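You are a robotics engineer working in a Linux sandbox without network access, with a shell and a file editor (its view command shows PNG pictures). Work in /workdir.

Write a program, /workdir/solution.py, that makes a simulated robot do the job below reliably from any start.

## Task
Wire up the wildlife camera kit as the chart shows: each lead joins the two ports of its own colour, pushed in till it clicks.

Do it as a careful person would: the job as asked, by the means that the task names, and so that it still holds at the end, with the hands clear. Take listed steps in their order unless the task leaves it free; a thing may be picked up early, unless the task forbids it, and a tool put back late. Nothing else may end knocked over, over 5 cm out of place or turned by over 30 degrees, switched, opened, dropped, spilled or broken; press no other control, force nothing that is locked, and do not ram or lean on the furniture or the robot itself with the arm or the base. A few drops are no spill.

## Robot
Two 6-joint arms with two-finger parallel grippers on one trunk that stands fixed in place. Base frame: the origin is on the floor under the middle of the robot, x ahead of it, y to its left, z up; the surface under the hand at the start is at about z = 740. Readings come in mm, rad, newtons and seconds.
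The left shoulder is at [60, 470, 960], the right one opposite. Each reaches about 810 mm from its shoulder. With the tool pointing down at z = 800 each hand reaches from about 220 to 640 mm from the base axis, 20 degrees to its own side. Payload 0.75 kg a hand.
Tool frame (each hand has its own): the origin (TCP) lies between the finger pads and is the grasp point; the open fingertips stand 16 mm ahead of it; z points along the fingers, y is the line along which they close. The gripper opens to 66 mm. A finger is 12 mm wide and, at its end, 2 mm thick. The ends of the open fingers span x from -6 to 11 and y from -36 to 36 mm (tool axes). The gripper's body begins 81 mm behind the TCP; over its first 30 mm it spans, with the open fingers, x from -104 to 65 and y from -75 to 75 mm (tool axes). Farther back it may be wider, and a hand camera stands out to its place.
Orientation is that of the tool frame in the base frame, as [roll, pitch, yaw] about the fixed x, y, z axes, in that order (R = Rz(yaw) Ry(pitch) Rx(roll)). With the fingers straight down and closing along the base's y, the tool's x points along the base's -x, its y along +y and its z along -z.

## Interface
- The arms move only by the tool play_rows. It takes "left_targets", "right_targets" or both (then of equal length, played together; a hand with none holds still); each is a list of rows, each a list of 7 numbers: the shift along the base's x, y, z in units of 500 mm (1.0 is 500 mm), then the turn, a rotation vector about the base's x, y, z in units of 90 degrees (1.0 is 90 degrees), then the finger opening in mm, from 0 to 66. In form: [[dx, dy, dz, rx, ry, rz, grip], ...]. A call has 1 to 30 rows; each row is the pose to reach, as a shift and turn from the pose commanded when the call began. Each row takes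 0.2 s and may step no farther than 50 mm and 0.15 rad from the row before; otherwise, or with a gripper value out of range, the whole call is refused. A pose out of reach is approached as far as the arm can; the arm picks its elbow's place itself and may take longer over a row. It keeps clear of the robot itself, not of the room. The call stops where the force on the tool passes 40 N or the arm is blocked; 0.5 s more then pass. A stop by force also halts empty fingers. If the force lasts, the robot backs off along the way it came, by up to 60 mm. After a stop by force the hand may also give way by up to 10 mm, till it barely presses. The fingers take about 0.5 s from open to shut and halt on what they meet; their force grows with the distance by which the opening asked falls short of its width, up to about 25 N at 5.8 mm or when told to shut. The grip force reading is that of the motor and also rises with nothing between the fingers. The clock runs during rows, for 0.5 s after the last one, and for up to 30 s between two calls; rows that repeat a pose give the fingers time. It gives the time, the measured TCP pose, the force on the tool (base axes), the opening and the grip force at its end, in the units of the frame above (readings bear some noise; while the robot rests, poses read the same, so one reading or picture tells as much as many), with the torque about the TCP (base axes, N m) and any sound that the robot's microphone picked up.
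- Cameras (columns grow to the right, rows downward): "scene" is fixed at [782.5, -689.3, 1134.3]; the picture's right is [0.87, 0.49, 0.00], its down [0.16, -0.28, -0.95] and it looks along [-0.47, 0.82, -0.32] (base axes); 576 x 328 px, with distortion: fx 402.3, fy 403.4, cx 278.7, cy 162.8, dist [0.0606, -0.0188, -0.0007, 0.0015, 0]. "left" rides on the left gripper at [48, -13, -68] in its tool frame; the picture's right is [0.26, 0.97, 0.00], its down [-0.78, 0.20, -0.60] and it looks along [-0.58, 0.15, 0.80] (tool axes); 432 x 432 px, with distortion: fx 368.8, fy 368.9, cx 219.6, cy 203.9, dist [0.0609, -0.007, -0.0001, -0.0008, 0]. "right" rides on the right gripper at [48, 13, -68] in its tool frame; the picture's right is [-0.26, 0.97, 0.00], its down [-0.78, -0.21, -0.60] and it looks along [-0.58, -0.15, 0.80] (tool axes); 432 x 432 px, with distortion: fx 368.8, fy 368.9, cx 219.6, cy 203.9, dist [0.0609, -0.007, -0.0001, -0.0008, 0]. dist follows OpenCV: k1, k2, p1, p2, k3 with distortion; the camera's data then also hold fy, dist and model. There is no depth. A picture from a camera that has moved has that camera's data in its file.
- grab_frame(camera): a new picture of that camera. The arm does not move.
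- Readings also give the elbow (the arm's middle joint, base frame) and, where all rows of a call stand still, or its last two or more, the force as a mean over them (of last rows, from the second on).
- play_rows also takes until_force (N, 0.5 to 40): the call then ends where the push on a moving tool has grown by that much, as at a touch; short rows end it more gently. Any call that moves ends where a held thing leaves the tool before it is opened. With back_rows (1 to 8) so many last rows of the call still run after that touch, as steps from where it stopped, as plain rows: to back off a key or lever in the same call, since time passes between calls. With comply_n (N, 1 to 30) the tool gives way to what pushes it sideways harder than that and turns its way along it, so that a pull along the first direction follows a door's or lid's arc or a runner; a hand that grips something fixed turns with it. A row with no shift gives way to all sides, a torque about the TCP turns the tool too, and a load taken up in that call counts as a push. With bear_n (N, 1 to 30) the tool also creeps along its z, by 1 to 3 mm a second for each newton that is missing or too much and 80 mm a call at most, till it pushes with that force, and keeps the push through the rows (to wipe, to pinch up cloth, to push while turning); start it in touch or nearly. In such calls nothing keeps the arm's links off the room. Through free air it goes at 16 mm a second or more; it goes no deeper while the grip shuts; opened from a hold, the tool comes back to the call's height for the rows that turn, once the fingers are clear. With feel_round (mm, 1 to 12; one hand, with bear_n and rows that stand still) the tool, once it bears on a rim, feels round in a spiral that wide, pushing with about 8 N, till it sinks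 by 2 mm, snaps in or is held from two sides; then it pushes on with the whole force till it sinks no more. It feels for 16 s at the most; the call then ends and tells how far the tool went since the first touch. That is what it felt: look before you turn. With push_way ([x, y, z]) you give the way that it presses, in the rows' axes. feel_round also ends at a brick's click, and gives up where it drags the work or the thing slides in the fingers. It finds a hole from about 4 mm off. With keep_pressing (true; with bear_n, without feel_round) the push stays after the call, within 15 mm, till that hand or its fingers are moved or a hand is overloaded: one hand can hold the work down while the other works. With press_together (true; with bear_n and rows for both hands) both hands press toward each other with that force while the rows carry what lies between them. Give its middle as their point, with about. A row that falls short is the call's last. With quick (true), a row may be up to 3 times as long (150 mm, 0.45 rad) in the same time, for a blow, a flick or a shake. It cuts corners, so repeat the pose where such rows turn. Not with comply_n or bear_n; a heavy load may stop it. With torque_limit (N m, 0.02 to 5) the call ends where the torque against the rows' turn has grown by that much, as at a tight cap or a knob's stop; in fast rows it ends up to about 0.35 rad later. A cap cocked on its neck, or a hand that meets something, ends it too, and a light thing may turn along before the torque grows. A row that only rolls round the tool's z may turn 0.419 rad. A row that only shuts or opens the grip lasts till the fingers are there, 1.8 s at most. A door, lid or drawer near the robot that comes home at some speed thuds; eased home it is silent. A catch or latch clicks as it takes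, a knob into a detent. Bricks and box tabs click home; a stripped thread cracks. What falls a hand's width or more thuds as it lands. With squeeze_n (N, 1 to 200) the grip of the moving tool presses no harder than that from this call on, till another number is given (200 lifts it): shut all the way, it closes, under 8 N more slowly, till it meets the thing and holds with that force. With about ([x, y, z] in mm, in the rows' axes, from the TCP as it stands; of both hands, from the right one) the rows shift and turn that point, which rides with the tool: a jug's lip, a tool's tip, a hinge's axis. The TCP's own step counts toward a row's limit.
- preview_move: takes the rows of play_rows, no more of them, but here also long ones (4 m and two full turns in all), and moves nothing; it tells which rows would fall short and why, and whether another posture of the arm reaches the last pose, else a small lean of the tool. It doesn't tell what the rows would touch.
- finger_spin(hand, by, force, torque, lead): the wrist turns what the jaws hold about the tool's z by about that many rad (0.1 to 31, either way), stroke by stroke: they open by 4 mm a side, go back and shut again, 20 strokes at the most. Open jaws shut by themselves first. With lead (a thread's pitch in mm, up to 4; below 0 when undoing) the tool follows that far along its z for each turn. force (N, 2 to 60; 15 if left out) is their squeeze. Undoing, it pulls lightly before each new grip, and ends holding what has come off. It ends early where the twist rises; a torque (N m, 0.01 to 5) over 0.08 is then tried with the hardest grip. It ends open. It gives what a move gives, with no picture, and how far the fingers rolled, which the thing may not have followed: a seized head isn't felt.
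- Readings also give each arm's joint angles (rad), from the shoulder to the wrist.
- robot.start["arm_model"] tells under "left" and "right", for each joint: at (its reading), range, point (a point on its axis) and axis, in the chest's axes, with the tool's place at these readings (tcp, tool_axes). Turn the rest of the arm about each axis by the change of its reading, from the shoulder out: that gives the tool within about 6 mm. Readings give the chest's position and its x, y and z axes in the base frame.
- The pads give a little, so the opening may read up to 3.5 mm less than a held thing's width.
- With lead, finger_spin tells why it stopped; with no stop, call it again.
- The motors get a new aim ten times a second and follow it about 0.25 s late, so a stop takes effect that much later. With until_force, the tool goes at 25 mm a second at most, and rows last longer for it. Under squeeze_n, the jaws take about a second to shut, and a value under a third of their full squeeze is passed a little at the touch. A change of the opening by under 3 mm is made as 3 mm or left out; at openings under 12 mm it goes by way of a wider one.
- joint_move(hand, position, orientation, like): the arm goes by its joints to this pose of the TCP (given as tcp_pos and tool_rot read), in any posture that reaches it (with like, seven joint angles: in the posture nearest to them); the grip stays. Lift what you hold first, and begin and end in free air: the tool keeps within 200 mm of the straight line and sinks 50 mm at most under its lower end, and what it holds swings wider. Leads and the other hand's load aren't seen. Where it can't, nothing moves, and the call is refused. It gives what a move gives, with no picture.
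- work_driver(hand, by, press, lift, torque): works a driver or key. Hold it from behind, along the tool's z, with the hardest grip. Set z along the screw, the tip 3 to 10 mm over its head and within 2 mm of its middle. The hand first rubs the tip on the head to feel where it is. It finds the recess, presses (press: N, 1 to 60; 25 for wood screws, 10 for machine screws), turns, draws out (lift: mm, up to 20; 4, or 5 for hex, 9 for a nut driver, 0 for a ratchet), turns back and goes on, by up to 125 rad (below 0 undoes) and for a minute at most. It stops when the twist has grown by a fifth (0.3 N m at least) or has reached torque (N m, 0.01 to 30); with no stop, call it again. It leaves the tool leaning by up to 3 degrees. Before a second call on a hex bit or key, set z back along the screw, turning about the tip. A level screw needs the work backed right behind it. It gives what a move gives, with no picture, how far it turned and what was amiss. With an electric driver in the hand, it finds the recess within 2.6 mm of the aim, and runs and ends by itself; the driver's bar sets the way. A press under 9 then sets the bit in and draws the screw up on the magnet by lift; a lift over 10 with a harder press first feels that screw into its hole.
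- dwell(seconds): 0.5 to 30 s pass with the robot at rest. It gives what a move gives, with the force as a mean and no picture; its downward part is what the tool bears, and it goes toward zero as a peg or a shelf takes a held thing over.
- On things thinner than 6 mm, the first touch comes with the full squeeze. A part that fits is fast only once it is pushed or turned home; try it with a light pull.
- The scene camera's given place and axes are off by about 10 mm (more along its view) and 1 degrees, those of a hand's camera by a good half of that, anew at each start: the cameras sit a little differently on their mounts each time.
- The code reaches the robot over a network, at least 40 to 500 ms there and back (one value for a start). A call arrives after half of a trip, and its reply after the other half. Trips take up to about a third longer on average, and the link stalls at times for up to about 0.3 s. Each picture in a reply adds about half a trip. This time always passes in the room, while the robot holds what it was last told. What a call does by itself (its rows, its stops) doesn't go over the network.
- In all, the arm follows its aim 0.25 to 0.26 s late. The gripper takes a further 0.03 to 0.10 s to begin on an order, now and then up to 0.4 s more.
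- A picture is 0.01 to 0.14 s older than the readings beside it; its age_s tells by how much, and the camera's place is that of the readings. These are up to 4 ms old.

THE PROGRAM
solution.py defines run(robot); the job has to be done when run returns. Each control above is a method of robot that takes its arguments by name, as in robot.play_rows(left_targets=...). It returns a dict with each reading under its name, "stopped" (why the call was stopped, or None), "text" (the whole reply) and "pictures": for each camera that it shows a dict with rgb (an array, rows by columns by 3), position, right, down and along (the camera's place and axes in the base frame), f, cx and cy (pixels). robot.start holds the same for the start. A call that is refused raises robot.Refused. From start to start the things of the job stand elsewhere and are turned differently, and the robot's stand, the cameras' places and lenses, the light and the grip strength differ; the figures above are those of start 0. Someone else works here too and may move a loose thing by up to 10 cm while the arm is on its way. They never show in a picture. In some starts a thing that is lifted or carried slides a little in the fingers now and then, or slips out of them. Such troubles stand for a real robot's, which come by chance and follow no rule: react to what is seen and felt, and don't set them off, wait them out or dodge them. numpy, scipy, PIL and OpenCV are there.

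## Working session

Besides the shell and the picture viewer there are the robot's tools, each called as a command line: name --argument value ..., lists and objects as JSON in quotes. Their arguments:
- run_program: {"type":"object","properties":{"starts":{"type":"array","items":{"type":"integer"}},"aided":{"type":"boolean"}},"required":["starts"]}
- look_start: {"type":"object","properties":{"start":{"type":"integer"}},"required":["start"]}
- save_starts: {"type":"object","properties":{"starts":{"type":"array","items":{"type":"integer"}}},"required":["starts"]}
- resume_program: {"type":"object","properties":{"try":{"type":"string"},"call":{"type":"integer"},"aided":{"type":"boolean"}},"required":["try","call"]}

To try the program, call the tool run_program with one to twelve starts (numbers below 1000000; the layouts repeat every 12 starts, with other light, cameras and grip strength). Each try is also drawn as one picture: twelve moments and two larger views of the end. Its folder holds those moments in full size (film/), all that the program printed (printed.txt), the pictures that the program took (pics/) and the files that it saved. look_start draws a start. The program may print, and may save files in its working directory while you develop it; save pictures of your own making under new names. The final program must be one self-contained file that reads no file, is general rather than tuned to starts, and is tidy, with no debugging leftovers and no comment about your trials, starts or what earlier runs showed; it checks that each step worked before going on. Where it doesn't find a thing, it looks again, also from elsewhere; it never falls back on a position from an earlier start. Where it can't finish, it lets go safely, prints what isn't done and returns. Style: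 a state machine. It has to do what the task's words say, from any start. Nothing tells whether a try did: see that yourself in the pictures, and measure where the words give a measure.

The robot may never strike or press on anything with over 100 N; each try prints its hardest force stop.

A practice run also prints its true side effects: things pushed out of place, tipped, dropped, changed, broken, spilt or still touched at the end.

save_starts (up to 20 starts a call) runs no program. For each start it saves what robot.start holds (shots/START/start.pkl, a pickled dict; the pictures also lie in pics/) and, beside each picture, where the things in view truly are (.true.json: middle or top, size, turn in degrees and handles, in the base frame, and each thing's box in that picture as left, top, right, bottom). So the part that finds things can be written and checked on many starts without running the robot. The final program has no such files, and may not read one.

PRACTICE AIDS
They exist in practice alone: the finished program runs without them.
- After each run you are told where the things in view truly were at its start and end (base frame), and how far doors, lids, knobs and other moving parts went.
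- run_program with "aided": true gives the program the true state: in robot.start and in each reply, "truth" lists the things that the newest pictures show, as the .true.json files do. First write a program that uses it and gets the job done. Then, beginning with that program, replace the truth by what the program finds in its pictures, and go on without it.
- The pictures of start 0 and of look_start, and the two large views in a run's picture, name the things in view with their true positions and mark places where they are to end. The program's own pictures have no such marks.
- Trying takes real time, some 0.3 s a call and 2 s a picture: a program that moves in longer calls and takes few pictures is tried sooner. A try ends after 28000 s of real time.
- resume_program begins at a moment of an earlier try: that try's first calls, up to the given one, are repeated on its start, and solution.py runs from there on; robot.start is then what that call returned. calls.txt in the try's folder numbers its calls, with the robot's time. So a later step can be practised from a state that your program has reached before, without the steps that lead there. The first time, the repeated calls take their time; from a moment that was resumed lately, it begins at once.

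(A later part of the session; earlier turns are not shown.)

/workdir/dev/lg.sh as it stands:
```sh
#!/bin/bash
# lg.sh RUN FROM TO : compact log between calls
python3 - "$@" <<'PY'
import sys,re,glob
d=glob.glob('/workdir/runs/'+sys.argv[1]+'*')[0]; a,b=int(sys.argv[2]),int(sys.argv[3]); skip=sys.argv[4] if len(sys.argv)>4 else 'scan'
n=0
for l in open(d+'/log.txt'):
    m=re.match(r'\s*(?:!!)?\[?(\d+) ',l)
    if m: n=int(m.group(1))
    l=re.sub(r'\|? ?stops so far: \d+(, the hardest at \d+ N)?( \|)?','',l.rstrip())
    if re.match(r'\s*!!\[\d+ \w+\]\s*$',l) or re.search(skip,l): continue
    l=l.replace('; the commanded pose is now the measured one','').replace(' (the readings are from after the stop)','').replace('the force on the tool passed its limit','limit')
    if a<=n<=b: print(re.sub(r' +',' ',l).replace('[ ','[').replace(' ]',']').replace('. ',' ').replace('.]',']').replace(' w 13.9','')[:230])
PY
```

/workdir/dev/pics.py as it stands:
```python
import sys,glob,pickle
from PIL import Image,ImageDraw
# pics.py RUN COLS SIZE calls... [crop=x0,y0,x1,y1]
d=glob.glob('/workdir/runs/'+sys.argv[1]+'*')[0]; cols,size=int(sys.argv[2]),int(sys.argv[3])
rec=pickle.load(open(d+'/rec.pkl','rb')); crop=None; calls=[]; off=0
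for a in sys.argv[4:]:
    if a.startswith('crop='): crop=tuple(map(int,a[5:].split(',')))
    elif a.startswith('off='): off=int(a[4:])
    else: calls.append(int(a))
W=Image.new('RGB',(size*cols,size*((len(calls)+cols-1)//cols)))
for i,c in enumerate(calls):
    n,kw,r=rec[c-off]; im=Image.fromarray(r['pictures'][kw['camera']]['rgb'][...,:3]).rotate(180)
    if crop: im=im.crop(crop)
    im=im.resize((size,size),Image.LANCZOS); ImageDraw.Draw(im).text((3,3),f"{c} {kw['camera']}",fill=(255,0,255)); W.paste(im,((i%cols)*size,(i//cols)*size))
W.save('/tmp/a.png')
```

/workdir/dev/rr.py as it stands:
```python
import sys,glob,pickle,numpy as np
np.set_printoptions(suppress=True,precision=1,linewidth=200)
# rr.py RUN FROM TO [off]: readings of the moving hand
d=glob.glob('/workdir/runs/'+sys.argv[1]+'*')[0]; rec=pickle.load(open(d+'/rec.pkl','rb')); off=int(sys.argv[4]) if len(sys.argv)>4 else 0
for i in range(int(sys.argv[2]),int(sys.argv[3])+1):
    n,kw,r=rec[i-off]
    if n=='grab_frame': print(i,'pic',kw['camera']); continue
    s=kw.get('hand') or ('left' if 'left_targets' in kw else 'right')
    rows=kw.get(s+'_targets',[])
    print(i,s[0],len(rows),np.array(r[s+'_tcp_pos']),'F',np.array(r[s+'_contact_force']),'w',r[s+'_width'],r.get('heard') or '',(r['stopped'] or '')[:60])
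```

```bash
cd /workdir; dev/lg.sh 030_start15 505 560 | cut -c1-200
```

```text
 505 tip [1.1 -1.8 -0.7] F [-21.4 8.2 3.2] w 13.6 ff 4
 506 tip [1.2 -1.7 -0.7] F [-18.6 5.6 0.5] w 13.6 ff 6
 507 tip [1.2 -1.9 -1] F [-7.4 -0.1 0.7] w 13.6 ff 8
 508 tip [-7.4 -3.4 -2.6] F [12.7 -4.5 -5] w 13.6
 509 track [-0.2 -0 0.3]r[0.2 -0 0.2] sh 1.00 n 21 rms 0.23
 509 hold [-2.8 -0.1 17.7]r[-1 -149.9 -0.1] w 13.6
 510 tip [-25.3 -7.2 -8.6] F [11.6 -5.6 -5.2] w 13.6
 511 tip [-24.3 -5.6 -6.5] F [10.6 -4.2 -4.5] w 13.6
 512 track [0.2 0 -0.2]r[0.2 0.1 0.1] sh 1.00 n 32 rms 0.32
 512 hold [-2.8 -0 18]r[-1 -149.8 0.2] w 13.6
 512 sight True [-0.3 -1.8 -1.6] tip [-24.3 -6.1 -7]
 513 tip [-7.2 2 -0.7] F [-9.1 3.9 2.2] w 13.6
 514 tip [-4.6 -0.4 -0.9] F [-10.1 3.4 2.4] w 13.6
 515 sight True [-0.2 -2.1 -1.4] tip [-4.7 -0.1 -1.1]
 516 tip [-3.3 -0.7 0] F [-10.6 3.8 1.9] w 13.6
 517 tip [-1.7 -0.8 -0.2] F [-10.3 4.5 3.1] w 13.6
 518 tip [1 0.2 -1.3] F [-10.2 4.6 2.5] w 13.6
 519 tip [1.6 -0.4 -1.4] F [-16.7 7.4 4.5] w 13.6
 520 tip [1.8 -0.4 -1.6] F [-14.6 6.2 6.7] w 13.6 ff 1
 521 tip [1.8 -0.8 -2] F [-1.3 -0.1 2] w 13.6 ff 2
 522 tip [3.2 -0.1 -0.6] F [-15.2 3.5 -0.7] w 13.6 ff 4
 523 tip [5.3 -0.1 -1] F [-18.9 4.9 3.7] w 13.6 ff 6
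 524 tip [8 0.1 -1] F [-19.3 3.7 1.6] w 13.6 ff 8
[524 970s] push blue left
 525 tip [10 -0.7 -0.5] F [-25.2 8.4 7.9] w 13.6 ff 2
 526 tip [10.3 -1.2 -1.2] F [-29.1 11.5 10.7] w 13.6 ff 2
 527 tip [10.7 -1.7 -1.7] F [-34.4 12.9 11.3] w 13.6 ff 4
 !![528 play_rows] stopped in row 2 (left hand): limit at 40 N
 528 tip [10.5 -2 -2.1] F [0 0.7 5.8] w 13.6 ff 4
 529 tip [10.9 -1.7 -1.4] F [-12.2 5 1.7] w 13.6 ff 4
 530 tip [10.8 -1.6 -1.2] F [-3.5 -0.6 -0.4] w 13.6 ff 7
 531 tip [11 -1.6 -1] F [-36.4 11.5 9.4] w 13.6 ff 10
 !![532 play_rows] stopped in row 2 (left hand): limit at 40 N
 532 tip [10.9 -1.6 -1] F [-5.4 3.2 5.3] w 13.6 ff 10
[532 981s] release blue left
 533 tip [10.8 -1.6 -0.9] F [3.8 -0.8 1.2] w 13.6 ff 0
 534 tip [10.8 -1.6 -0.8] F [4.2 -1.8 0] w 13.6 ff 0
 536 released [-18.2 0 0]r[-30 0 0] False
[536 986s] choose blue left
 plan regrip blue left [314.5 -201.9 776.2]h-44 t30 r0 s-0 a-8 -> [327.5 -214.6 776.2] cost 1.8 | plugs []
[536 986s] regrip blue left
 540 track [-3.5 -1.2 -0.8]r[1.2 -0 0.1] sh 1.00 n 26 rms 0.29
 542 track [0.4 -1.7 -1.7]r[-0.3 -0 0.1] sh 1.00 n 25 rms 0.21
 545 track [1.1 -1.9 -2.3]r[0.2 -0 0.1] sh 1.00 n 25 rms 0.20
 546 grasped [-4.1 0 15.1]r[0 -150.2 0] w 13.6 wanted [-3.2 0 14.2]r[0 -150 0]
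[546 1007s] push blue left
 547 tip [9.2 0.1 -0.7] F [-27.4 10.7 9.4] w 14.0 ff 2
 548 tip [9.7 -0.4 -1.6] F [-27 9.9 10.9] w 13.6 ff 4
 549 tip [9.5 -0.4 -1.6] F [-0.1 -2.9 -2.1] w 13.6 ff 7
 550 tip [9.6 -0.4 -1.7] F [-13.2 2.6 5.6] w 13.6 ff 10
 551 tip [9.8 -0.4 -1.7] F [-31.1 7.7 9.6] w 13.6 ff 12
 !![552 play_rows] stopped in row 2 (left hand): limit at 40 N
 552 tip [9.6 -0.4 -1.7] F [0.2 1.3 5.8] w 13.6 ff 14
 !![553 play_rows] stopped in row 3 (left hand): limit at 40 N
 553 tip [9.7 -0.3 -1.9] F [-0.3 2.1 6.5] w 13.6 ff 14
 554 tip [10 -0.4 -1.3] F [-17.7 2.7 -0.2] w 13.6 ff 14
 !![555 play_rows] stopped in row 2 (left hand): limit at 40 N
 555 tip [9.8 -0.3 -1.1] F [-9.3 4.6 5.5] w 13.6 ff 17
 !![556 play_rows] stopped in row 3 (left hand): limit at 40 N
 556 tip [10.1 -0.1 -1.4] F [2.2 0.6 5.2] w 13.6 ff 17
[556 1022s] release blue left
 557 tip [10 -0.2 -1.3] F [-6.6 3.6 1.5] w 13.6 ff 0
 558 tip [9.9 -0.1 -1.3] F [-4.6 2.7 0.3] w 13.6 ff 0
 560 released [-19 0 0]r[-29 0 0] False
[560 1028s] choose blue left
 plan regrip blue left [313.9 -201.3 776.2]h-44 t30 r0 s-0 a-8 -> [327.5 -214.6 776.2] cost 2.1 | plugs []
[560 1028s] regrip blue left
```

```bash
cd /workdir; dev/lg.sh 030_start13 495 575 | cut -c1-200; grep -n "grab_frame" runs/030_start13/calls.txt | sed -n 1,2p
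```

```text
 plan take_up yellow left [314 28.6 749]h-150 t10 r0 s-0 a-8 -> [240.1 305.6 775.8] cost 1.8 | plugs ['[314 28.6 749]h-150']
[501 796s] take_up yellow right
 506 track [-8.2 -2 13.2]r[-0.8 0 -0.4] sh 0.59 n 26 rms 0.58
 506 track [0.7 0.2 2.6]r[-44.6 6.3 4.1] sh 1.00 n 43 rms 0.13
 508 track None
 508 track [0 0.4 0.9]r[-0.9 -0.1 0.1] sh 1.00 n 46 rms 0.18
 511 track None
 511 track [0.5 0.2 -0.4]r[0.2 0.1 -0.2] sh 1.00 n 49 rms 0.19
>> Setback in take_up: the yellow plug is not squarely in the fingers
[512 815s] recover yellow left
[512 815s] free_hand yellow left
[515 819s] choose yellow left
[515 819s] examine yellow left
 plan take_up yellow left [317.1 28.5 748.5]h-152 t20 r8 s-0 a3 -> [240.1 305.6 775.8] cost 2.8 | plugs ['[317.1 28.5 748.5]h-152']
[518 826s] take_up yellow left
 521 track [-3.3 -4.4 9.3]r[-0.5 0.1 1.5] sh 0.61 n 28 rms 0.53
 521 track [5.1 -2.1 2.2]r[-33.9 4.9 5.1] sh 0.80 n 36 rms 0.51
 524 track [-6.4 -0.8 6.1]r[-0.3 0.3 -1.9] sh 0.59 n 29 rms 0.43
 524 track [-1.1 0.6 0.9]r[-10.8 1.3 1.4] sh 1.00 n 48 rms 0.12
 527 track None
 527 track [0.4 0.1 0.2]r[0.1 -0.1 -0.2] sh 1.00 n 50 rms 0.17
>> Setback in take_up: the yellow plug is not squarely in the fingers
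[528 841s] recover yellow left
[528 841s] free_hand yellow left
[531 844s] choose yellow left
[531 844s] examine yellow left
 plan shift yellow left [318.3 26.8 748.2]h-152 t0 r-0 s180 a-2 -> [370.7 11 747.5] h-71 cost 0.8 | plugs ['[318.3 26.8 748.2]h-152']
[534 852s] shift yellow left
 536 track [3.4 1.1 1.3]r[0.1 0 4.5] sh 0.59 n 23 rms 0.51
 536 track [5.3 -0.3 5]r[31.6 13.2 0.8] sh 0.89 n 39 rms 0.44
 538 track [5.8 2.6 10.4]r[0.6 0.1 -0.1] sh 0.60 n 31 rms 0.45
 538 track [0.5 0.5 -1.1]r[13.7 -3.8 3.3] sh 0.90 n 44 rms 0.14
 541 track None
 541 track [0 -0.9 0.1]r[0.5 0.3 -0.1] sh 0.89 n 47 rms 0.24
>> Setback in shift: the yellow plug is not squarely in the fingers
[542 861s] recover yellow left
[542 861s] free_hand yellow left
[545 865s] choose yellow left
[545 865s] examine yellow left
 plan take_up yellow left [317.1 27.5 748.5]h-152 t20 r-8 s-0 a3 -> [240.1 305.6 775.8] cost 2.8 | plugs ['[317.1 27.5 748.5]h-152']
[547 867s] take_up yellow left
 550 track None
 550 track [2.3 -0.9 3]r[40.1 8.1 1.2] sh 0.84 n 37 rms 0.35
 553 track None
 553 track [0.7 0.4 -0.4]r[4 0.9 -0.6] sh 1.00 n 49 rms 0.13
 556 track None
 556 track [0.4 0.5 -0.2]r[0.1 -0.4 0.1] sh 1.00 n 51 rms 0.14
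>> Setback in take_up: the yellow plug is not squarely in the fingers
[557 883s] recover yellow left
[557 883s] free_hand yellow left
[560 886s] choose yellow left
[560 886s] examine blue left
 plan take_up blue right [255.4 18 748.7]h134 t20 r0 s-0 a-8 -> [467.9 77.9 776] cost 0.3 | plugs ['[471.3 -199 748.8]h-45', '[255.4 18 748.7]h134']
[567 902s] take_up blue right
 569 track [1.5 2.3 -1.9]r[0.2 0.2 0.9] sh 1.00 n 43 rms 0.21
 571 track [-0.1 -0.2 -0.4]r[0.2 0.1 -0.1] sh 1.00 n 46 rms 0.18
 574 track [0.3 0.1 -0.3]r[0 -0.1 -0.4] sh 0.98 n 47 rms 0.47
 575 grasped [-4.1 0 16.7]r[0 -160.3 0] w 13.8 wanted [-3.2 0 15.5]r[0 -160 0]
2:2 1.4 s grab_frame
4:4 3.1 s grab_frame
```

```bash
cd /workdir; dev/lg.sh 030_start22 420 500 | cut -c1-200
```

```text
 plan take_up red right [266.5 107.9 749]h143 t30 r-8 s-0 a-3 -> [320.4 213.2 776.1] cost 2.3 | plugs ['[266.5 107.9 749]h143']
[423 841s] take_up red left
 427 track None
 427 track [-3.4 2.2 4.8]r[35.2 4.2 -9.8] sh 1.00 n 40 rms 0.18
 430 track [-5.2 2.1 3.1]r[0.1 -0 3.3] sh 0.64 n 30 rms 0.52
 430 track [0.4 -0.1 -1]r[0.2 -0.1 -0] sh 1.00 n 47 rms 0.18
 433 track None
 433 track [0.4 -0.1 -0.4]r[0.1 -0.5 0.7] sh 1.00 n 50 rms 0.18
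>> Setback in take_up: the red plug is not squarely in the fingers
[434 866s] recover red right
[434 866s] free_hand red right
[437 870s] choose red right
[437 870s] examine red right
 plan shift red left [268 110.8 749]h142 t15 r0 s-0 a4 -> [385.5 -19.2 747.5] h-79 cost 2.0 | plugs ['[268 110.8 749]h142']
[441 882s] shift red left
 444 track [-2.7 0.9 4.2]r[-0.1 -0 -11.9] sh 0.65 n 28 rms 0.51
 444 track [-0.5 2.4 0.1]r[-21.1 -0.4 -12.6] sh 0.73 n 30 rms 0.45
 446 track None
 446 track [-0.8 -2.3 3.5]r[-27.4 8 11.2] sh 1.00 n 48 rms 0.16
 449 track None
 449 track [-0.3 -0.3 0.1]r[-0.8 -0.1 0.3] sh 1.00 n 46 rms 0.30
>> Setback in shift: the red plug is not squarely in the fingers
[450 903s] recover red left
[450 903s] free_hand red left
[453 908s] choose red left
[453 908s] examine red left
 plan shift red left [268.5 110.6 749.5]h141 t0 r0 s-0 a-2 -> [385.5 -19.2 747.5] h-79 cost 2.0 | plugs ['[268.5 110.6 749.5]h141']
[456 918s] shift red left
 459 track [-3.4 -0.6 8.2]r[-0.6 0.2 -10.1] sh 0.78 n 31 rms 0.46
 459 track [-1.7 1.1 4.2]r[-43.8 11.3 -3] sh 1.00 n 41 rms 0.27
 462 track [-4 -2.3 9.3]r[-0.5 0.1 -2.3] sh 0.68 n 28 rms 0.53
 462 track [-0.1 -0.3 0.1]r[-2.9 1.3 1.8] sh 1.00 n 43 rms 0.15
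 465 track [-2.2 -1.6 4.7]r[-0.2 -0 -4.4] sh 0.57 n 25 rms 0.47
 465 track [0.2 0.3 -0.4]r[-0.7 -0.5 -0.9] sh 0.96 n 44 rms 0.26
>> Setback in shift: the red plug is not squarely in the fingers
[466 942s] recover red left
[466 942s] free_hand red left
[469 946s] choose red left
[469 946s] examine red left
 plan take_up red right [268.1 110 749.4]h142 t30 r0 s-14 a3 -> [320.4 213.2 776.1] cost 4.9 | plugs ['[268.1 110 749.4]h142']
[472 957s] take_up red left
 476 track [-4.1 2.3 4.2]r[0 -0.2 -0.5] sh 0.60 n 27 rms 0.57
 476 track [-2.4 1.9 3.8]r[42.2 5.7 -9.6] sh 1.00 n 43 rms 0.31
 478 track [2.9 -1.2 -4.3]r[-0 -0 6.1] sh 0.57 n 25 rms 0.55
 478 track [-0.3 0.5 0]r[1 0.8 -1.3] sh 1.00 n 48 rms 0.14
 481 track [10.6 -2.6 -8.2]r[-0.2 0.2 6.9] sh 0.66 n 31 rms 0.65
 481 track [0.4 -0.3 -0.4]r[0.4 -0.5 1.1] sh 1.00 n 48 rms 0.20
>> Setback in take_up: the red plug is not squarely in the fingers
[482 979s] recover red right
[482 979s] free_hand red right
[485 984s] choose red right
[485 984s] examine blue right
 plan take_up blue right [266.9 -34.6 747.6]h138 t20 r0 s-0 a-8 -> [459 71.6 775.9] cost 0.0 | plugs ['[499.2 -238.8 748.2]h-41', '[266.9 -34.6 747.6]h138']
[489 992s] take_up blue right
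 491 track [-0.5 0.8 0.9]r[0.2 0.1 0.6] sh 1.00 n 44 rms 0.15
 493 track [0 0.1 -0.1]r[-0 0 -0.1] sh 1.00 n 45 rms 0.15
 496 track [0.1 0.1 -0.3]r[-0.5 -0.1 -0.6] sh 1.00 n 48 rms 0.42
 497 grasped [-4 0 15.4]r[0 -160.4 0] w 13.8 wanted [-3.2 0 15.5]r[0 -160 0]
[498 1012s] carry blue right
 499 track [-0 0 0.1]r[-0.2 -0.1 0.1] sh 1.00 n 30 rms 0.19
 499 hold [-4 0 15.3]r[-0.2 -160.5 -0.3] w 13.8
```

```bash
cd /workdir; python3 dev/rr.py 030_start13 509 514; python3 dev/rr.py 030_start13 526 530;  python3 dev/rr.py 030_start22 432 436; python3 dev/rr.py 030_start22 448 451; python3 dev/pics.py 030_start13 3 432 506 511 541; dev/lg.sh 030_start13 640 690 | grep -v " tip " | cut -c1-200
```

```text
509 l 2 [312.7  27.  773.4] F [-1.4  3.6  2.5] w 24.8  
510 l 2 [312.   27.7 767.6] F [ 0.5 -2.1  2.7] w 24.8  
511 pic left
512 l 3 [311.9  27.9 767.3] F [0.4 0.2 5.4] w 19.7  
513 l 2 [312.   27.9 767.3] F [-0.9  1.4 -0.5] w 19.7  
514 l 3 [312.   27.9 767.5] F [-1.5  0.6 -1.9] w 24.6  
526 l 2 [301.4  24.4 766. ] F [-3.3  5.7  2.7] w 24.6  
527 pic left
528 l 3 [301.5  22.5 765.8] F [-3.   5.3  1.6] w 19.5  
529 l 2 [301.4  22.7 765.8] F [-0.5  0.7 -0.7] w 19.5  
530 l 3 [301.1  22.9 766.1] F [-0.8  1.9 -0.3] w 24.6  
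432 r 2 [275.6 107.9 775.1] F [ -5.9 -10.2   2.8] w 24.8  
433 pic right
434 r 3 [275.5 109.3 775.4] F [ -5.4 -11.2   1.9] w 19.7  
435 r 2 [275.9 109.4 775.9] F [ 2.4  2.1 -2.2] w 19.7  
436 r 3 [276.3 109.4 774.7] F [ 4.2  8.2 -2.3] w 24.6  
448 l 2 [266.  117.2 764.7] F [0.9 1.  2.4] w 25.1  
449 pic left
450 l 3 [266.1 117.2 764.4] F [ 1.1 -2.3  8.4] w 19.7  
451 l 2 [266.1 117.2 764.7] F [-2.4  3.2 -0.9] w 19.7  
 640 released [-15 0 0]r[0 0 0] True
[640 996s] choose blue right
[640 996s] examine yellow right
 plan take_up yellow left [313.6 28.7 748.2]h-157 t10 r-8 s-0 a-8 -> [240.1 305.6 775.8] cost 2.9 | plugs ['[313.6 28.7 748.2]h-157']
[642 998s] take_up yellow right
 647 track [-7.8 1.7 12.9]r[0.8 0.3 10.7] sh 0.61 n 27 rms 0.52
 647 track [0.3 1.3 3.8]r[44.6 10.6 4.7] sh 1.00 n 43 rms 0.16
 649 track None
 649 track [0.5 0.3 0]r[1.2 0 0.3] sh 1.00 n 45 rms 0.17
 652 track None
 652 track [0.2 -0.9 -0]r[-3 -1.4 0.6] sh 1.00 n 49 rms 0.19
 653 grasped [-4.6 0 15.3]r[0 -171.5 0] wanted [-4.2 0.6 14.5]r[1 -169.6 11.9]
[654 1022s] carry yellow left
 655 track [-0.1 -0.1 -2]r[0.8 -0 0.5] sh 0.93 n 40 rms 0.55
 655 hold [-4.2 -0.1 17.3]r[-0.7 -171.5 1.2]
 659 track [0 -0 -0.1]r[1 -0.1 -0.2] sh 0.93 n 41 rms 0.46
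 659 hold [-4.2 -0.2 17.4]r[-0.4 -171.6 2.7]
 entry [45 0] 4.2
[659 1037s] enter yellow left
[669 1046s] push yellow left
 !![685 play_rows] heard: snap
[685 1062s] release yellow left
 689 released [-15 0 0]r[45 0 0] True
[689 1066s] choose yellow left
[689 1066s] inspect yellow left
```

View /tmp/a.png

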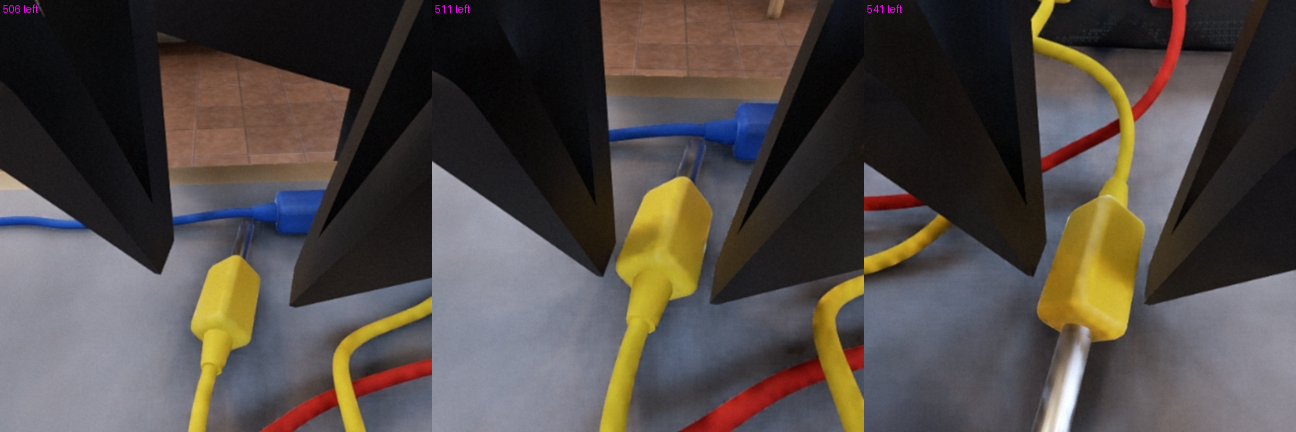

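```bash
cd /workdir; cat src/50_room.py; cat src/10_geometry.py
```

```text
# --------------------------------------------------------------------------------- clearance

PLATE_X, PLATE_Z = 175.5, 836.0  # front edge and top of the plate that carries the arms
CARRY_Z = TABLE_Z + 75.0  # a TCP this high is clear of the leads, also of those plugged in

# The slabs of each device, about its port: from depth, height to depth, height; width, thickness.
DEVICES = {"yellow": [(0, 32, 60, 32, 76, 64), (1, 72, 72, 110, 112, 5)],
           "red": [(0, 36.5, 85, 36.5, 66, 73)],
           "blue": [(0, 31, 60, 31, 76, 62), (22, 62, 62, 111, 100, 10)],
           "green": [(0, 60, 60, 60, 76, 120), (-10, 121, 70, 121, 86, 6)]}
RECORDER_SLAB = (0, 33, 120, 33, 54, 66)
UNKNOWN_ROW_SLAB = (-20, 65, 140, 65, 2000, 130)
CHART_SLAB = (130, 135, 500, 135, 2000, 270)

# A lead that is plugged in at one end lets the hand that holds it get no farther from there.
Tether = namedtuple("Tether", "anchor length")


def loft(*sections):
    """Points on the skin between cross sections (z, least x, most x, least y, most y)."""
    def spaced(first, last):
        return np.linspace(first, last, math.ceil(np.abs(np.subtract(last, first)).max() / 10) + 1)

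    return np.concatenate([part for a, b in zip(sections, sections[1:]) for z, x0, x1, y0, y1 in spaced(a, b)
                           for part in (grid(spaced(x0, x1), (y0, y1), [z]), grid((x0, x1), spaced(y0, y1), [z]))])


@functools.lru_cache(maxsize=None)
def hand_points(side, opening):
    """Points on the fingers, their rail, the cameras and the wrist, in the tool frame."""
    finger = loft((16, -1.3, 8.6, 0, 2), (-40, -22, 21, 0, 25), (-52, -28, 25, 0, 27), (-76, -22, 19, 0, 27))
    finger += [0, max(opening, 2 * BODY[1]) / 2, 0]
    camera = (-22, -4) if side == "left" else (4, 22)
    return np.concatenate([finger, finger * [1, -1, 1],
                           loft((-77, -27, 17, -75, 75), (-102, -27, 17, -75, 75)),
                           loft((-66, 43, 60, *camera), (-86, 43, 60, *camera)),
                           loft((-88, -42, -27, -20, 20), (-95, -104, -27, -22, 22), (-140, -104, -35, -22, 22)),
                           loft((-102, -35, 35, -35, 35), (-HAND_LENGTH, -35, 35, -35, 35))[::3]])


def plate_gap(points):
    beyond = np.column_stack([points[:, 0] - PLATE_X, points[:, 2] - PLATE_Z])
    return np.min(np.linalg.norm(np.maximum(beyond, 0), axis=1) + np.minimum(beyond.max(1), 0))


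class Room:
    """What a hand must keep clear of, and the ways around it."""

    def __init__(self, site, busy_port=None, tether=None):
        self.site, self.tether, self.boxes = site, tether, []
        self.add_slab(site.frame, *CHART_SLAB)
        if not site.complete:
            self.add_slab(site.frame, *UNKNOWN_ROW_SLAB)
        for port in site.row:
            for slab in [RECORDER_SLAB] if site.in_recorder(port) else DEVICES[port.colour]:
                self.add_slab(site.pose_of(port).at_height(TABLE_Z), *slab)
            if port.plug and port is not busy_port:
                self.boxes.append((site.pose_of(port) @ port.plug.stepped([-5, 0, 0]), BODY + [5, 0, 0]))

    def add_slab(self, frame, x0, z0, x1, z1, width, thickness):
        pose = frame.stepped([(x0 + x1) / 2, 0, (z0 + z1) / 2], [0, -math.atan2(z1 - z0, x1 - x0), 0])
        self.boxes.append((pose, np.array([math.hypot(x1 - x0, z1 - z0), width, thickness]) / 2))

    def gap(self, points):
        """The least distance of points from the devices, the chart and the plate."""
        least, middle = plate_gap(points), points.mean(0)
        radius = distance(points, middle).max()
        for pose, half in self.boxes:
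            if np.linalg.norm(np.maximum(np.abs(pose.local(middle)) - half, 0)) - radius < min(least, 40):
                beyond = np.abs(pose.local(points)) - half
                gaps = np.linalg.norm(np.maximum(beyond, 0), axis=1) + np.minimum(beyond.max(1), 0)
                least = min(least, gaps.min())
        return least

    def margin(self, hand, q, opening, load=NO_POINTS):
        """How much room a hand has, with points of its load, at these joint angles."""
        own, tool = hand_points(hand.side, round(opening)), hand.chain.pose(q)
        points = tool(np.concatenate([own, load]))
        # The robot refuses poses that by its own readings would touch the plate.
        as_read = plate_gap(hand.chain.pose(q - hand.offsets)(own)) + 2
        slack = self.tether.length - distance(tool.p, self.tether.anchor) + 10 if self.tether else math.inf
        return min(self.gap(points), as_read, points[:, 2].min() - TABLE_Z + 15, slack)

    def margin_at(self, hand, tool, opening, load=NO_POINTS):
        """The same for a pose; nothing if the arm does not reach it."""
        q = hand.chain.inverse(tool)
        return -math.inf if q is None else self.margin(hand, q, opening, load)

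    def leeway(self, hand, tool, opening, load=NO_POINTS):
        """How far a pose may be off before the hand touches something or no longer reaches it."""
        q = hand.chain.inverse(tool)
        reach = hand.chain.leeway(q)
        return reach if reach < 0 else min(2 * reach, self.margin(hand, q, opening, load))

    def clearing(self, pose):
        """The pose, moved level to the open part of the table."""
        inward = self.site.frame.R[:, 0]
        for _ in range(8):
            pose = pose.moved(-max(0, self.site.frame.local(pose.p)[0] + 100) * inward)
            pose = pose.moved([max(0, PLATE_X + 110 - pose.p[0]), 0, 0])
        return pose

    def ways(self, now, goal):
        """Lists of poses that lead to a goal, the plainest first."""
        if min(now.p[2], goal.p[2]) > CARRY_Z - 5 or distance(now.p[:2], goal.p[:2]) < 30:
            yield [goal]
        for height in CARRY_Z + np.array([0, 45, 95, 150]):
            up, over = (pose.at_height(max(height, pose.p[2])) for pose in (now, goal))
            yield [up, over, goal]
            yield [up, self.clearing(up), self.clearing(over), over, goal]
            yield [self.clearing(up), self.clearing(over), goal]

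    def route(self, hand, goal, load=NO_POINTS):
        """Joint angles along the first way to a goal that is clear, or else the clearest."""
        best_lack, best = math.inf, None
        for *vias, _ in self.ways(hand.pose, goal):
            route = [hand.q]
            for pose in [*map(hand.chain.within_reach, vias), goal]:
                leg = hand.chain.route(route[-1], pose, 25 if len(load) else 36)
                if leg is None:
                    break
                route += leg + leg[-1:] if np.abs(leg[-1] - route[-1]).max() > 0.004 else []
            else:
                lack = self.lack(hand, np.array(route), load)
                if lack < best_lack:
                    best_lack, best = lack, route
                if lack <= 0:
                    break
        if best_lack > 10:
            raise NoWay(f"the {hand.side} hand finds no clear way")
        return best

    def lack(self, hand, route, load):
        """By how much a route is too tight; near its ends it may be as tight as they are."""
        steps = np.concatenate([np.linspace(a, b, 2, endpoint=False) for a, b in zip(route, route[1:])]
                               + [route[-1:]])
        opening = max(hand.opening, hand.width)
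        margins = np.array([self.margin(hand, q, opening, load) for q in steps])
        places = np.array([hand.chain.pose(q).p for q in steps])
        wanted = np.minimum(*(margins[end] - 1.5 + 0.12 * distance(places, places[end]) for end in (0, -1)))
        return np.max(np.minimum(wanted, 18) - margins)

    def viewpoint(self, hand, aim, length, postures):
        """The first pose, out of (heading, tilt) pairs, from which a hand can look at a point."""
        for heading, tilt in postures:
            camera = Pose(R=tool_axes(heading, tilt)) @ hand.mount
            tool = Pose(aim - camera([0, 0, length]), tool_axes(heading, tilt))
            sight = np.linspace(aim, tool(hand.mount.p), 20)
            if plate_gap(sight) > 20 and self.leeway(hand, tool, 66) > 25:
                return tool
        return None


"""Wires up the wildlife camera kit: each lead is plugged into the two ports of its own colour.

Lengths are in mm and angles in rad. A plug's frame has its origin in the middle of the body and
x along the pin; a port's frame has its origin in the hole's mouth, x into the hole and z up.
"""
import contextlib
import copy
import functools
import itertools
import math
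from collections import Counter, namedtuple

import cv2
import numpy as np
from scipy.spatial.transform import Rotation

SIDES = ("left", "right")
COLOURS = ("yellow", "red", "blue", "green")

# The kit.
TABLE_Z = 740.0
PORT_Z = TABLE_Z + 36.0
RING_RADIUS = 13.0
BODY = np.array([15.0, 7.5, 7.5])  # half sizes of a plug's body
BODY_ROUNDING = 3.0
LYING_Z = TABLE_Z + BODY[2]
CABLE_Z = TABLE_Z + 2.5
PIN = {"yellow": 30.0, "red": 30.0, "blue": 14.0, "green": 14.0}
SPAN = {"yellow": 410.0, "red": 310.0, "blue": 310.0, "green": 410.0}  # from body to body

UP = np.array([0.0, 0.0, 1.0])
NO_POINTS = np.zeros((0, 3))


# ---------------------------------------------------------------------------------- geometry

def unit(vector):
    return vector / np.linalg.norm(vector, axis=-1, keepdims=True)


def wrap(angle):
    return (angle + math.pi) % math.tau - math.pi


def turn(vector):
    """The rotation matrix of a rotation vector."""
    return cv2.Rodrigues(np.array(vector, float))[0]


def turn_of(matrix):
    """The rotation vector of a rotation matrix."""
    return cv2.Rodrigues(np.array(matrix, float))[0].ravel()


def level(yaw):
    return turn([0.0, 0.0, yaw])


def squared_up(matrix):
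    u, _, vt = np.linalg.svd(np.array(matrix, float))
    return u @ vt


def tool_axes(heading, tilt):
    """Fingers down and closing across the heading, with their tips leaning toward it by tilt."""
    return level(heading) @ turn([0.0, math.pi - tilt, 0.0])


def heading_of(axes):
    """The heading of a frame, taken from its y axis so that a tilt does not matter."""
    return math.atan2(-axes[0, 1], axes[1, 1])


def direction(heading):
    return np.array([math.cos(heading), math.sin(heading), 0.0])


def pointing(spot, toward):
    """The level frame at a spot whose x axis points toward another."""
    return Pose(spot, level(math.atan2(toward[1] - spot[1], toward[0] - spot[0])))


def righted(frame, share):
    """A frame without its roll, and with only that share of its pitch."""
    x, y, z = frame.R[:, 0]
    return Pose(frame.p, level(math.atan2(y, x)) @ turn([0.0, -share * math.asin(z), 0.0]))


def distance(a, b):
    return np.linalg.norm(np.subtract(a, b), axis=-1)


def grid(*axes):
    return np.array(list(itertools.product(*axes)), float)


class Pose:
    """A rigid frame. Calling it carries points from the frame into its parent."""

    def __init__(self, p=(0, 0, 0), R=np.eye(3)):
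        self.p, self.R = np.array(p, float), R

    def __call__(self, points):
        return self.p + np.asarray(points, float) @ self.R.T

    def __matmul__(self, other):
        return Pose(self(other.p), self.R @ other.R)

    def inverse(self):
        return Pose(-self.p @ self.R, self.R.T)

    def local(self, points):
        return (np.asarray(points, float) - self.p) @ self.R

    def moved(self, shift, rotation=(0, 0, 0)):
        """Shifted and turned about its origin, in the parent's axes."""
        return Pose(self.p + shift, turn(rotation) @ self.R)

    def stepped(self, shift, rotation=(0, 0, 0)):
        """Shifted and turned in its own axes."""
        return self @ Pose(shift, turn(rotation))

    def at_height(self, z):
        return Pose([self.p[0], self.p[1], z], self.R)

    def way_to(self, other):
        """The shift and the rotation vector that lead to the other frame, in the parent's axes."""
        return np.r_[other.p - self.p, turn_of(other.R @ self.R.T)]

    @property
    def heading(self):
        return heading_of(self.R)
```

```bash
cd /workdir; cat src/20_vision.py
```

```text
# ------------------------------------------------------------------------------------ vision

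HUES = {"yellow": (49, 9), "red": (2, 11), "blue": (219, 11), "green": (130, 26)}
LEAST_SATURATION = {"yellow": 0.48, "red": 0.55, "blue": 0.47, "green": 0.33}
SHEEN = 0.6  # pixels along the rim of a plug in which gloss hides its colour
CIRCLE = np.array([(0, math.cos(k * math.tau / 48), math.sin(k * math.tau / 48)) for k in range(48)])

# Points of a model's outline, their outward normals in the picture, and the edges found there.
Edges = namedtuple("Edges", "points normals pixels")
Fit = namedtuple("Fit", "pose edges share rms spread")


def sample(image, pixels):
    pixels = np.asarray(pixels, np.float32)
    if not pixels.size:
        return np.zeros(pixels.shape[:-1])
    rows = pixels.reshape(-1, pixels.shape[-2], 2)
    values = cv2.remap(image, rows, None, cv2.INTER_LINEAR, borderMode=cv2.BORDER_REPLICATE)
    return values.reshape(pixels.shape[:-1])


class View:
    """An undistorted, white-balanced picture with the pose of its camera."""

    def __init__(self, picture):
        axes = squared_up(np.column_stack([picture[k] for k in ("right", "down", "along")]))
        self.pose = Pose(picture["position"], axes)
        self.focal = np.array([picture["f"], picture.get("fy", picture["f"])], float)
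        self.centre = np.array([picture["cx"], picture["cy"]], float)
        lens = np.vstack([np.column_stack([np.diag(self.focal), self.centre]), UP])
        distortion = np.array(picture.get("dist", np.zeros(5)), float)
        rgb = cv2.undistort(np.ascontiguousarray(picture["rgb"][..., :3]), lens, distortion)
        rgb = cv2.GaussianBlur(rgb.astype(np.float32), (0, 0), 0.8)
        top = rgb.max(2)
        grey = (top > 60) & (top < 240) & (top - rgb.min(2) < 0.3 * top)
        cast = np.median(rgb[grey], 0) if grey.sum() > 2000 else np.ones(3)
        self.rgb = (rgb * (cast.mean() / cast) ** 0.8).astype(np.float32)
        self.hsv = cv2.cvtColor(self.rgb / 255, cv2.COLOR_RGB2HSV)
        self.size = np.array(rgb.shape[1::-1])
        self.bloom = 0.25  # pixels by which a coloured patch looks too wide

    def project(self, points):
        local = self.pose.local(points)
        return local[..., :2] / np.maximum(local[..., 2:], 1e-3) * self.focal + self.centre

    def scale(self, points):
        """Pixels per mm at these points."""
        return self.focal[0] / np.maximum(self.pose.local(points)[..., 2], 1e-3)

    def at_height(self, pixels, z):
        """Where the rays through these pixels meet a level plane."""
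        flat = (np.asarray(pixels, float) - self.centre) / self.focal
        rays = np.concatenate([flat, np.ones_like(flat[..., :1])], -1) @ self.pose.R.T
        return self.pose.p + rays * (z - self.pose.p[2]) / np.minimum(rays[..., 2:], -1e-3)

    def shows(self, pixels, margin=4):
        return ((pixels > margin) & (pixels < self.size - 1 - margin)).all(-1)

    def shadow(self, points):
        """The part of the picture that a convex thing with these corners covers."""
        mask = np.zeros(self.size[::-1], np.float32)
        pixels = np.clip(self.project(points), -4000, 4000).astype(np.int32)
        return cv2.fillConvexPoly(mask, cv2.convexHull(pixels), 1)

    def mask(self, colour):
        hue, width = HUES[colour]
        h, s, v = cv2.split(self.hsv)
        near = np.abs((h - hue + 180) % 360 - 180) < width
        mask = (near & (s > LEAST_SATURATION[colour]) & (s * v > 0.09)).astype(np.float32)
        return cv2.morphologyEx(mask, cv2.MORPH_CLOSE, np.ones((3, 3), np.uint8))

    def strength(self, colour):
        """How much of the colour each pixel holds."""
        r, g, b = cv2.split(self.rgb)
        if colour == "yellow":
            amount = np.minimum(r, g) - b - np.maximum(2 * np.abs(0.9 * r - g) - 0.3 * r, 0)
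        else:
            own, *others = {"red": (r, g, b), "green": (g, r, b), "blue": (b, r, g)}[colour]
            amount = own - np.maximum(*others)
        return np.maximum(amount, 0)

    def patches(self, colour):
        """The mask, grown over the glossy parts next to it, which hold less of the colour."""
        mask, strength = self.mask(colour), self.strength(colour)
        peak = cv2.dilate(cv2.blur(strength * mask, (5, 5)), np.ones((61, 61)))
        return np.maximum(mask, (strength > 0.45 * peak) & (peak > 30))

    def misfit(self, points, edges):
        """Pixels by which points lie outside their edges, and the gradient of that by each point."""
        local = self.pose.local(points)
        lateral = edges.normals * self.focal / local[:, 2:]
        axial = -(lateral * local[:, :2]).sum(1) / local[:, 2]
        error = ((self.project(points) - edges.pixels) * edges.normals).sum(1) + self.bloom
        return error, np.column_stack([lateral, axial]) @ self.pose.R.T


def outward_normals(view, pose, points, tangents, outward):
    pixels = view.project(pose(points))
    along = view.project(pose(points + 0.1 * tangents)) - pixels
    normals = unit(along[:, ::-1] * [1, -1])
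    away = view.project(pose(points + 0.1 * outward)) - pixels
    return normals * np.sign((normals * away).sum(1))[:, None]


def ring_outline(view, pose):
    points = RING_RADIUS * CIRCLE
    return points, outward_normals(view, pose, points, np.cross([1, 0, 0], CIRCLE), CIRCLE)


def plug_outline(view, pose):
    """The silhouette of a plug's body, without the part that its boot and cable may cover."""
    eye = pose.local(view.pose.p)
    corners = grid(*[(-1, 1)] * 3) * (BODY - BODY_ROUNDING)
    pixels = view.project(pose(corners))
    hull = cv2.convexHull(pixels.astype(np.float32), returnPoints=False).ravel()
    starts, ends = corners[hull], corners[np.roll(hull, -1)]
    sides = unit(np.cross(starts - eye, ends - eye))
    sides *= np.sign((sides * starts).sum(1))[:, None]
    rows = list(zip(starts, unit(sides + np.roll(sides, 1, 0))))
    for a, b, side, length in zip(starts, ends, sides, distance(pixels[hull], pixels[np.roll(hull, -1)])):
        count = int(np.clip(length / 4, 1, 12))
        rows += [(a + (k + 0.5) / count * (b - a), side) for k in range(count)]
    cores, outward = np.array(rows).transpose(1, 0, 2)
    points = cores + (BODY_ROUNDING - SHEEN / view.scale(pose.p)) * outward
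    sights = unit(points - eye)
    tail = grid(np.arange(-16, -45, -3), [0], [0])
    free = np.linalg.norm(np.cross(tail - eye, sights[:, None]), axis=2).min(1) > 5.2
    return points[free], outward_normals(view, pose, points, np.cross(sights, outward), outward)[free]


def finger_outline(opening):
    """The outline function of the two fingertips as a hand's own camera sees them."""
    half = opening / 2
    lines = (([-1.3, half, 16], [-0.36, 0.1, -1], 30, [-1, -0.3, 0]),
             ([-1.3, half, 16], [1, 0, 0], 9, [0, -0.5, 1]),
             ([8.6, half + 2, 16], [0.2, 0.43, -1], 16, [1, 0.3, 0]))
    one = np.array([(np.add(start, np.multiply(t, way)), way, outward)
                    for start, way, length, outward in lines for t in np.linspace(1, length, 8)])
    points, tangents, outward = np.concatenate([one, one * [1, -1, 1]]).transpose(1, 0, 2)
    return lambda view, pose: (points, outward_normals(view, pose, points, tangents, outward))


def trace_edges(image, pixels, normals, reach):
    """Along each normal, the place where the image falls off, and whether there is one."""
    steps = np.arange(-reach - 3, reach + 3.01, 0.5)
    profile = sample(image, pixels[:, None] + steps[:, None] * normals[:, None])
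    inner, outer, middles = profile[:, :-12], profile[:, 12:], steps[6:-6]
    fall = (profile[:, 4:-8] - profile[:, 8:-4]) * (1 - 0.4 * (middles / reach) ** 2)
    fall *= (outer < 0.5 * inner) & (inner > 14)
    best = fall.argmax(1)
    window = np.take_along_axis(profile, best[:, None] + np.arange(13), 1)
    high, low = window[:, :3].mean(1, keepdims=True), window[:, -3:].mean(1, keepdims=True)
    filled = np.clip((window[:, 1:-1] - low) / np.maximum(high - low, 1), 0, 1).sum(1)
    return pixels + (middles[best] - 2.75 + 0.5 * filled)[:, None] * normals, fall.max(1) > 6


def align(view, edges, guess, sigmas, state, tolerance):
    """Refines the step from a guessed pose that lays the points on their edges."""
    prior = np.diag(np.asarray(sigmas, float) ** -2)
    for width in tolerance * np.array([2, 2, 1, 1, 1, 1]):
        pose = guess.stepped(state[:3], state[3:])
        points = pose(edges.points)
        error, gradient = view.misfit(points, edges)
        slope = np.hstack([gradient @ guess.R, np.cross(points - pose.p, gradient) @ guess.R])
        weighted = slope.T / (0.6 * (1 + (error / width) ** 2)) ** 2
        information = weighted @ slope + prior
        state = state - np.linalg.solve(information, weighted @ error + prior @ state)
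    return state, error, np.sqrt(np.diag(np.linalg.inv(information)))


def fit_outline(view, image, outline, guess, sigmas, reaches=(10, 6, 3, 3), hidden=None, start=None):
    """The pose near a guess (sigmas along its own axes) at which an outline fits the image."""
    state = np.zeros(6) if start is None else Pose().way_to(guess.inverse() @ start)
    for reach in reaches:
        pose = guess.stepped(state[:3], state[3:])
        points, normals = outline(view, pose)
        pixels = view.project(pose(points))
        visible = view.shows(pixels)
        if hidden is not None and len(points):
            visible &= sample(hidden, pixels) < 0.5
        if visible.sum() < 6:
            return None
        found, good = trace_edges(image, pixels, normals, reach)
        good &= visible & view.shows(found)
        if good.sum() < 6:
            return None
        edges = Edges(points[good], normals[good], found[good])
        state, error, spread = align(view, edges, guess, sigmas, state, max(0.7, reach / 3))
    close = np.abs(error) < 1.3
    if close.sum() < 6:
        return None
    return Fit(guess.stepped(state[:3], state[3:]), Edges(*(part[close] for part in edges)),
               close.sum() / visible.sum(), math.sqrt(np.mean(error[close] ** 2)), spread)


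def best_shift(view, image, outline, guess, shifts, gap, hidden=None):
    """The most contrast across an outline at any of these shifts, and the guess so shifted."""
    points, normals = outline(view, guess)
    pixels = view.project(guess(shifts[:, None] + points))
    contrast = sample(image, pixels - gap * normals) - sample(image, pixels + gap * normals)
    visible = view.shows(pixels, 6) & (True if hidden is None else sample(hidden, pixels) < 0.5)
    contrast = (contrast * visible).mean(1)
    return contrast.max(), guess.stepped(shifts[contrast.argmax()])


def find_rings(view, colour):
    """The middles of all whole port rings of one colour."""
    mask, strength, middles = view.mask(colour).astype(np.uint8), view.strength(colour), []
    for contour in cv2.findContours(mask, cv2.RETR_EXTERNAL, cv2.CHAIN_APPROX_NONE)[0]:
        if len(contour) < 24 or not view.shows(contour[:, 0], 2).all():
            continue
        centre, sizes, _ = cv2.fitEllipse(contour)
        minor, major = sorted(size + 1 for size in sizes)
        area = cv2.contourArea(contour) + 0.55 * len(contour)
        middle = view.at_height(centre, PORT_Z)
        if (minor < 0.3 * major or abs(area / (math.pi * minor * major / 4) - 1) > 0.08
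                or not 0.75 < major / 2 / view.scale(middle) / RING_RADIUS < 1.3):
            continue
        around = grid(*[np.linspace(-1, 1, 7)] * 2) * minor
        hole, ring = (sample(strength, centre + share * around) for share in (0.08, 0.28))
        if hole.min() < 0.8 * np.median(ring):
            middles.append(middle)
    return middles


def ridges(view, mask):
    """The middles of the patches and stripes in a mask, taken to lie on the table, and their radii."""
    depth = cv2.distanceTransform(mask.astype(np.uint8), cv2.DIST_L2, 5)
    rows, columns = np.nonzero((depth >= cv2.dilate(depth, np.ones((5, 5))) - 0.2) & (depth > 1))
    spots = view.at_height(np.column_stack([columns, rows]), LYING_Z)
    scales = view.scale(spots)
    sharp = scales > 0.6
    return spots[sharp], (depth[rows, columns] / scales)[sharp]


def find_plugs(view, colour, plausible):
    """Fits of the plugs of one colour that lie at plausible places on the table, the best first."""
    mask, strength, tried, fits = view.mask(colour), view.strength(colour), [], []
    spots, radii = ridges(view, mask)
    for k in np.argsort(-radii):
        spot, scale = spots[k], view.scale(spots[k])
        if not 4.6 < radii[k] < 14 or any(distance(spot, t) < 12 for t in tried) or not plausible(spot):
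            continue
        tried.append(spot)
        shifts = grid(np.arange(-15, 16, 2.5), (-2, 0, 2), [0])
        contrast, guess = max((best_shift(view, mask, plug_outline, Pose(spot, level(yaw)), shifts, 1.8 * scale)
                               for yaw in np.radians(np.arange(0, 360, 12))), key=lambda pair: pair[0])
        if contrast < 0.4:
            continue
        tail = grid(np.arange(20, 36, 3), [0], [-1])
        ahead, behind = (sample(cv2.dilate(mask, np.ones((3, 3))), view.project(guess(tail * [s, 1, 1]))).mean()
                         for s in (1, -1))
        if ahead > behind:
            guess = guess.stepped([0, 0, 0], [0, 0, math.pi])
        fit = fit_outline(view, strength, plug_outline, guess, [8, 8, 2, 0.05, 0.06, 0.15],
                          (max(3, 4 * scale), max(3, 2 * scale), 3))
        if (fit and fit.share > 0.6 and abs(ahead - behind) > 0.3 and abs(fit.pose.p[2] - LYING_Z - 2) < 10
                and view.shows(view.project(fit.pose(grid((-13, 13), [0], [0])))).all()):
            fits.append(fit)
    fits.sort(key=lambda fit: -fit.share)
    return [fit for k, fit in enumerate(fits)
            if all(distance(fit.pose.p, better.pose.p) > 13 for better in fits[:k])]


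def find_cable(view, colour, plugs):
    """Points that have a lead's colour but are not on these plugs, taken to lie on the table."""
    mask = view.mask(colour)
    for plug in plugs:
        mask *= 1 - view.shadow(plug(grid(*[(-1, 1)] * 3) * (BODY + 2)))
    points = view.at_height(2 * np.argwhere(mask[::2, ::2])[:, ::-1], CABLE_Z)
    return points[view.scale(points) > 0.6]


def crossings(view):
    """For each pair of leads, the area in which the first one is seen to lie across the second."""
    masks = {colour: view.mask(colour) for colour in COLOURS}
    disc = cv2.getStructuringElement(cv2.MORPH_ELLIPSE, (31, 31))
    gaps = {colour: cv2.morphologyEx(cv2.dilate(mask, np.ones((3, 3))), cv2.MORPH_CLOSE, disc)
            - cv2.dilate(mask, np.ones((3, 3))) for colour, mask in masks.items()}
    return Counter({(upper, lower): (masks[upper] * gaps[lower]).sum()
                    for upper, lower in itertools.permutations(COLOURS, 2)})


def follow_cable(points, plug):
    """Frames along the cable behind a plug, x toward it, each with the length of lead up to it."""
    here, length = plug.stepped([-22, 0, 0]).at_height(CABLE_Z), 22.0
    while length < 260:
        x, y, _ = here.local(points).T
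        step, bend = np.hypot(x, y), np.abs(np.arctan2(y, -x))
        ahead = (step > 10) & (step < 28) & (bend < 1.0)
        if not ahead.any():
            return
        spot = points[ahead][np.argmin((step / 12 + 2 * bend)[ahead])]
        for _ in range(2):
            spot = points[distance(points, spot) < 4.5].mean(0)
        here, length = pointing(spot, here.p), length + max(5, distance(spot, here.p))
        yield here, length


def track_cable(view, colour, guess):
    """The frame of a stretch of cable near a guess, or None."""
    mask, lines = view.mask(colour), grid((0, -5, 5), np.arange(-9, 10, 1.5), [0])[:, [1, 0, 2]]
    frames = [guess.stepped([0, y, 0], [0, 0, yaw])
              for y, yaw in grid(np.arange(-12, 12.1, 0.5), np.arange(-4, 5) / 10)]
    filled = sample(mask, np.array([view.project(frame(lines)) for frame in frames]))
    middle, *flanks = filled.reshape(len(frames), 3, -1).mean(2).T
    contrast = middle - np.maximum(*flanks)
    if contrast.max() < 0.6:
        return None
    best = frames[contrast.argmax()]
    steps = [best.way_to(frame) for frame, value in zip(frames, contrast)
             if value > contrast.max() - 0.1 and distance(frame.p, best.p) < 5]
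    return best.moved(*np.mean(steps, 0).reshape(2, 3))


def track_plug(view, colour, guess, hidden, sigmas, shifts=NO_POINTS, turns=NO_POINTS):
    """The fit of a plug near a guess, or None. It is also sought at these shifts and turns."""
    patches, strength, scale, best = view.patches(colour), view.strength(colour), view.scale(guess.p), None
    starts = [best_shift(view, patches, plug_outline, guess.stepped([0, 0, 0], rotation), shifts, 1.5 * scale, hidden)
              for rotation in [np.zeros(3), *turns] if len(shifts)]
    starts[1:] = sorted(starts[1:], key=lambda pair: -pair[0])[:2]
    for start in [start for _, start in starts] + [guess]:
        fit = fit_outline(view, strength, plug_outline, guess, sigmas,
                          (max(3, 2.5 * scale), max(3, 1.5 * scale), 3, 3), hidden, start)
        if fit and len(fit.edges.points) >= 10 and fit.share > 0.55:
            best = better(best, fit, 0.04)
        if best and best.share > 0.92:
            break
    return best


def better(fit, rival, lead):
    """The first fit, unless the rival's outline matches better by this lead."""
    return rival if rival and (not fit or rival.share > fit.share + lead) else fit


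def track_ring(view, colour, guess, sigma, hidden):
    """The pose of a partly hidden port near a guess, or None."""
    shifts = grid([0], *[np.linspace(-3, 3, 13) * sigma] * 2)
    _, start = best_shift(view, view.mask(colour), ring_outline, guess, shifts, 4, hidden)
    fit = fit_outline(view, view.strength(colour), ring_outline, guess, [sigma] * 3 + [0.001, 0.01, 0.01],
                      (8, 5, 3, 3), hidden, start)
    return Pose(fit.pose.p, guess.R) if fit and fit.share > 0.6 and len(fit.edges.points) >= 10 else None


def finger_shadows(view, opening):
    """What each finger hides in a view of its own hand, the one nearer to the camera first."""
    half = opening / 2
    finger = np.concatenate([grid((-2, 9), (half - 0.3, half + 2), [16.5]),
                             grid((-24, 20), (half + 5, half + 27), [-45])])
    near = math.copysign(1, view.hand.mount.p[1])
    return [view.shadow(view.tool(finger * [1, sign, 1])) for sign in (near, -near)]


def ring_shadow(view, port):
    """Where the ring of a port lies in a view: there a plug has no outline."""
    rim = port((RING_RADIUS + 1.5) * CIRCLE)
    return view.shadow(rim) * (view.pose.local(rim)[:, 2].min() > 20)


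def plug_points(colour):
    """The corners of a plug's body and the tip of its pin."""
    return np.concatenate([grid(*[(-1, 1)] * 3) * BODY, grid([BODY[0] + PIN[colour]], (-2, 2), (-2, 2))])
```

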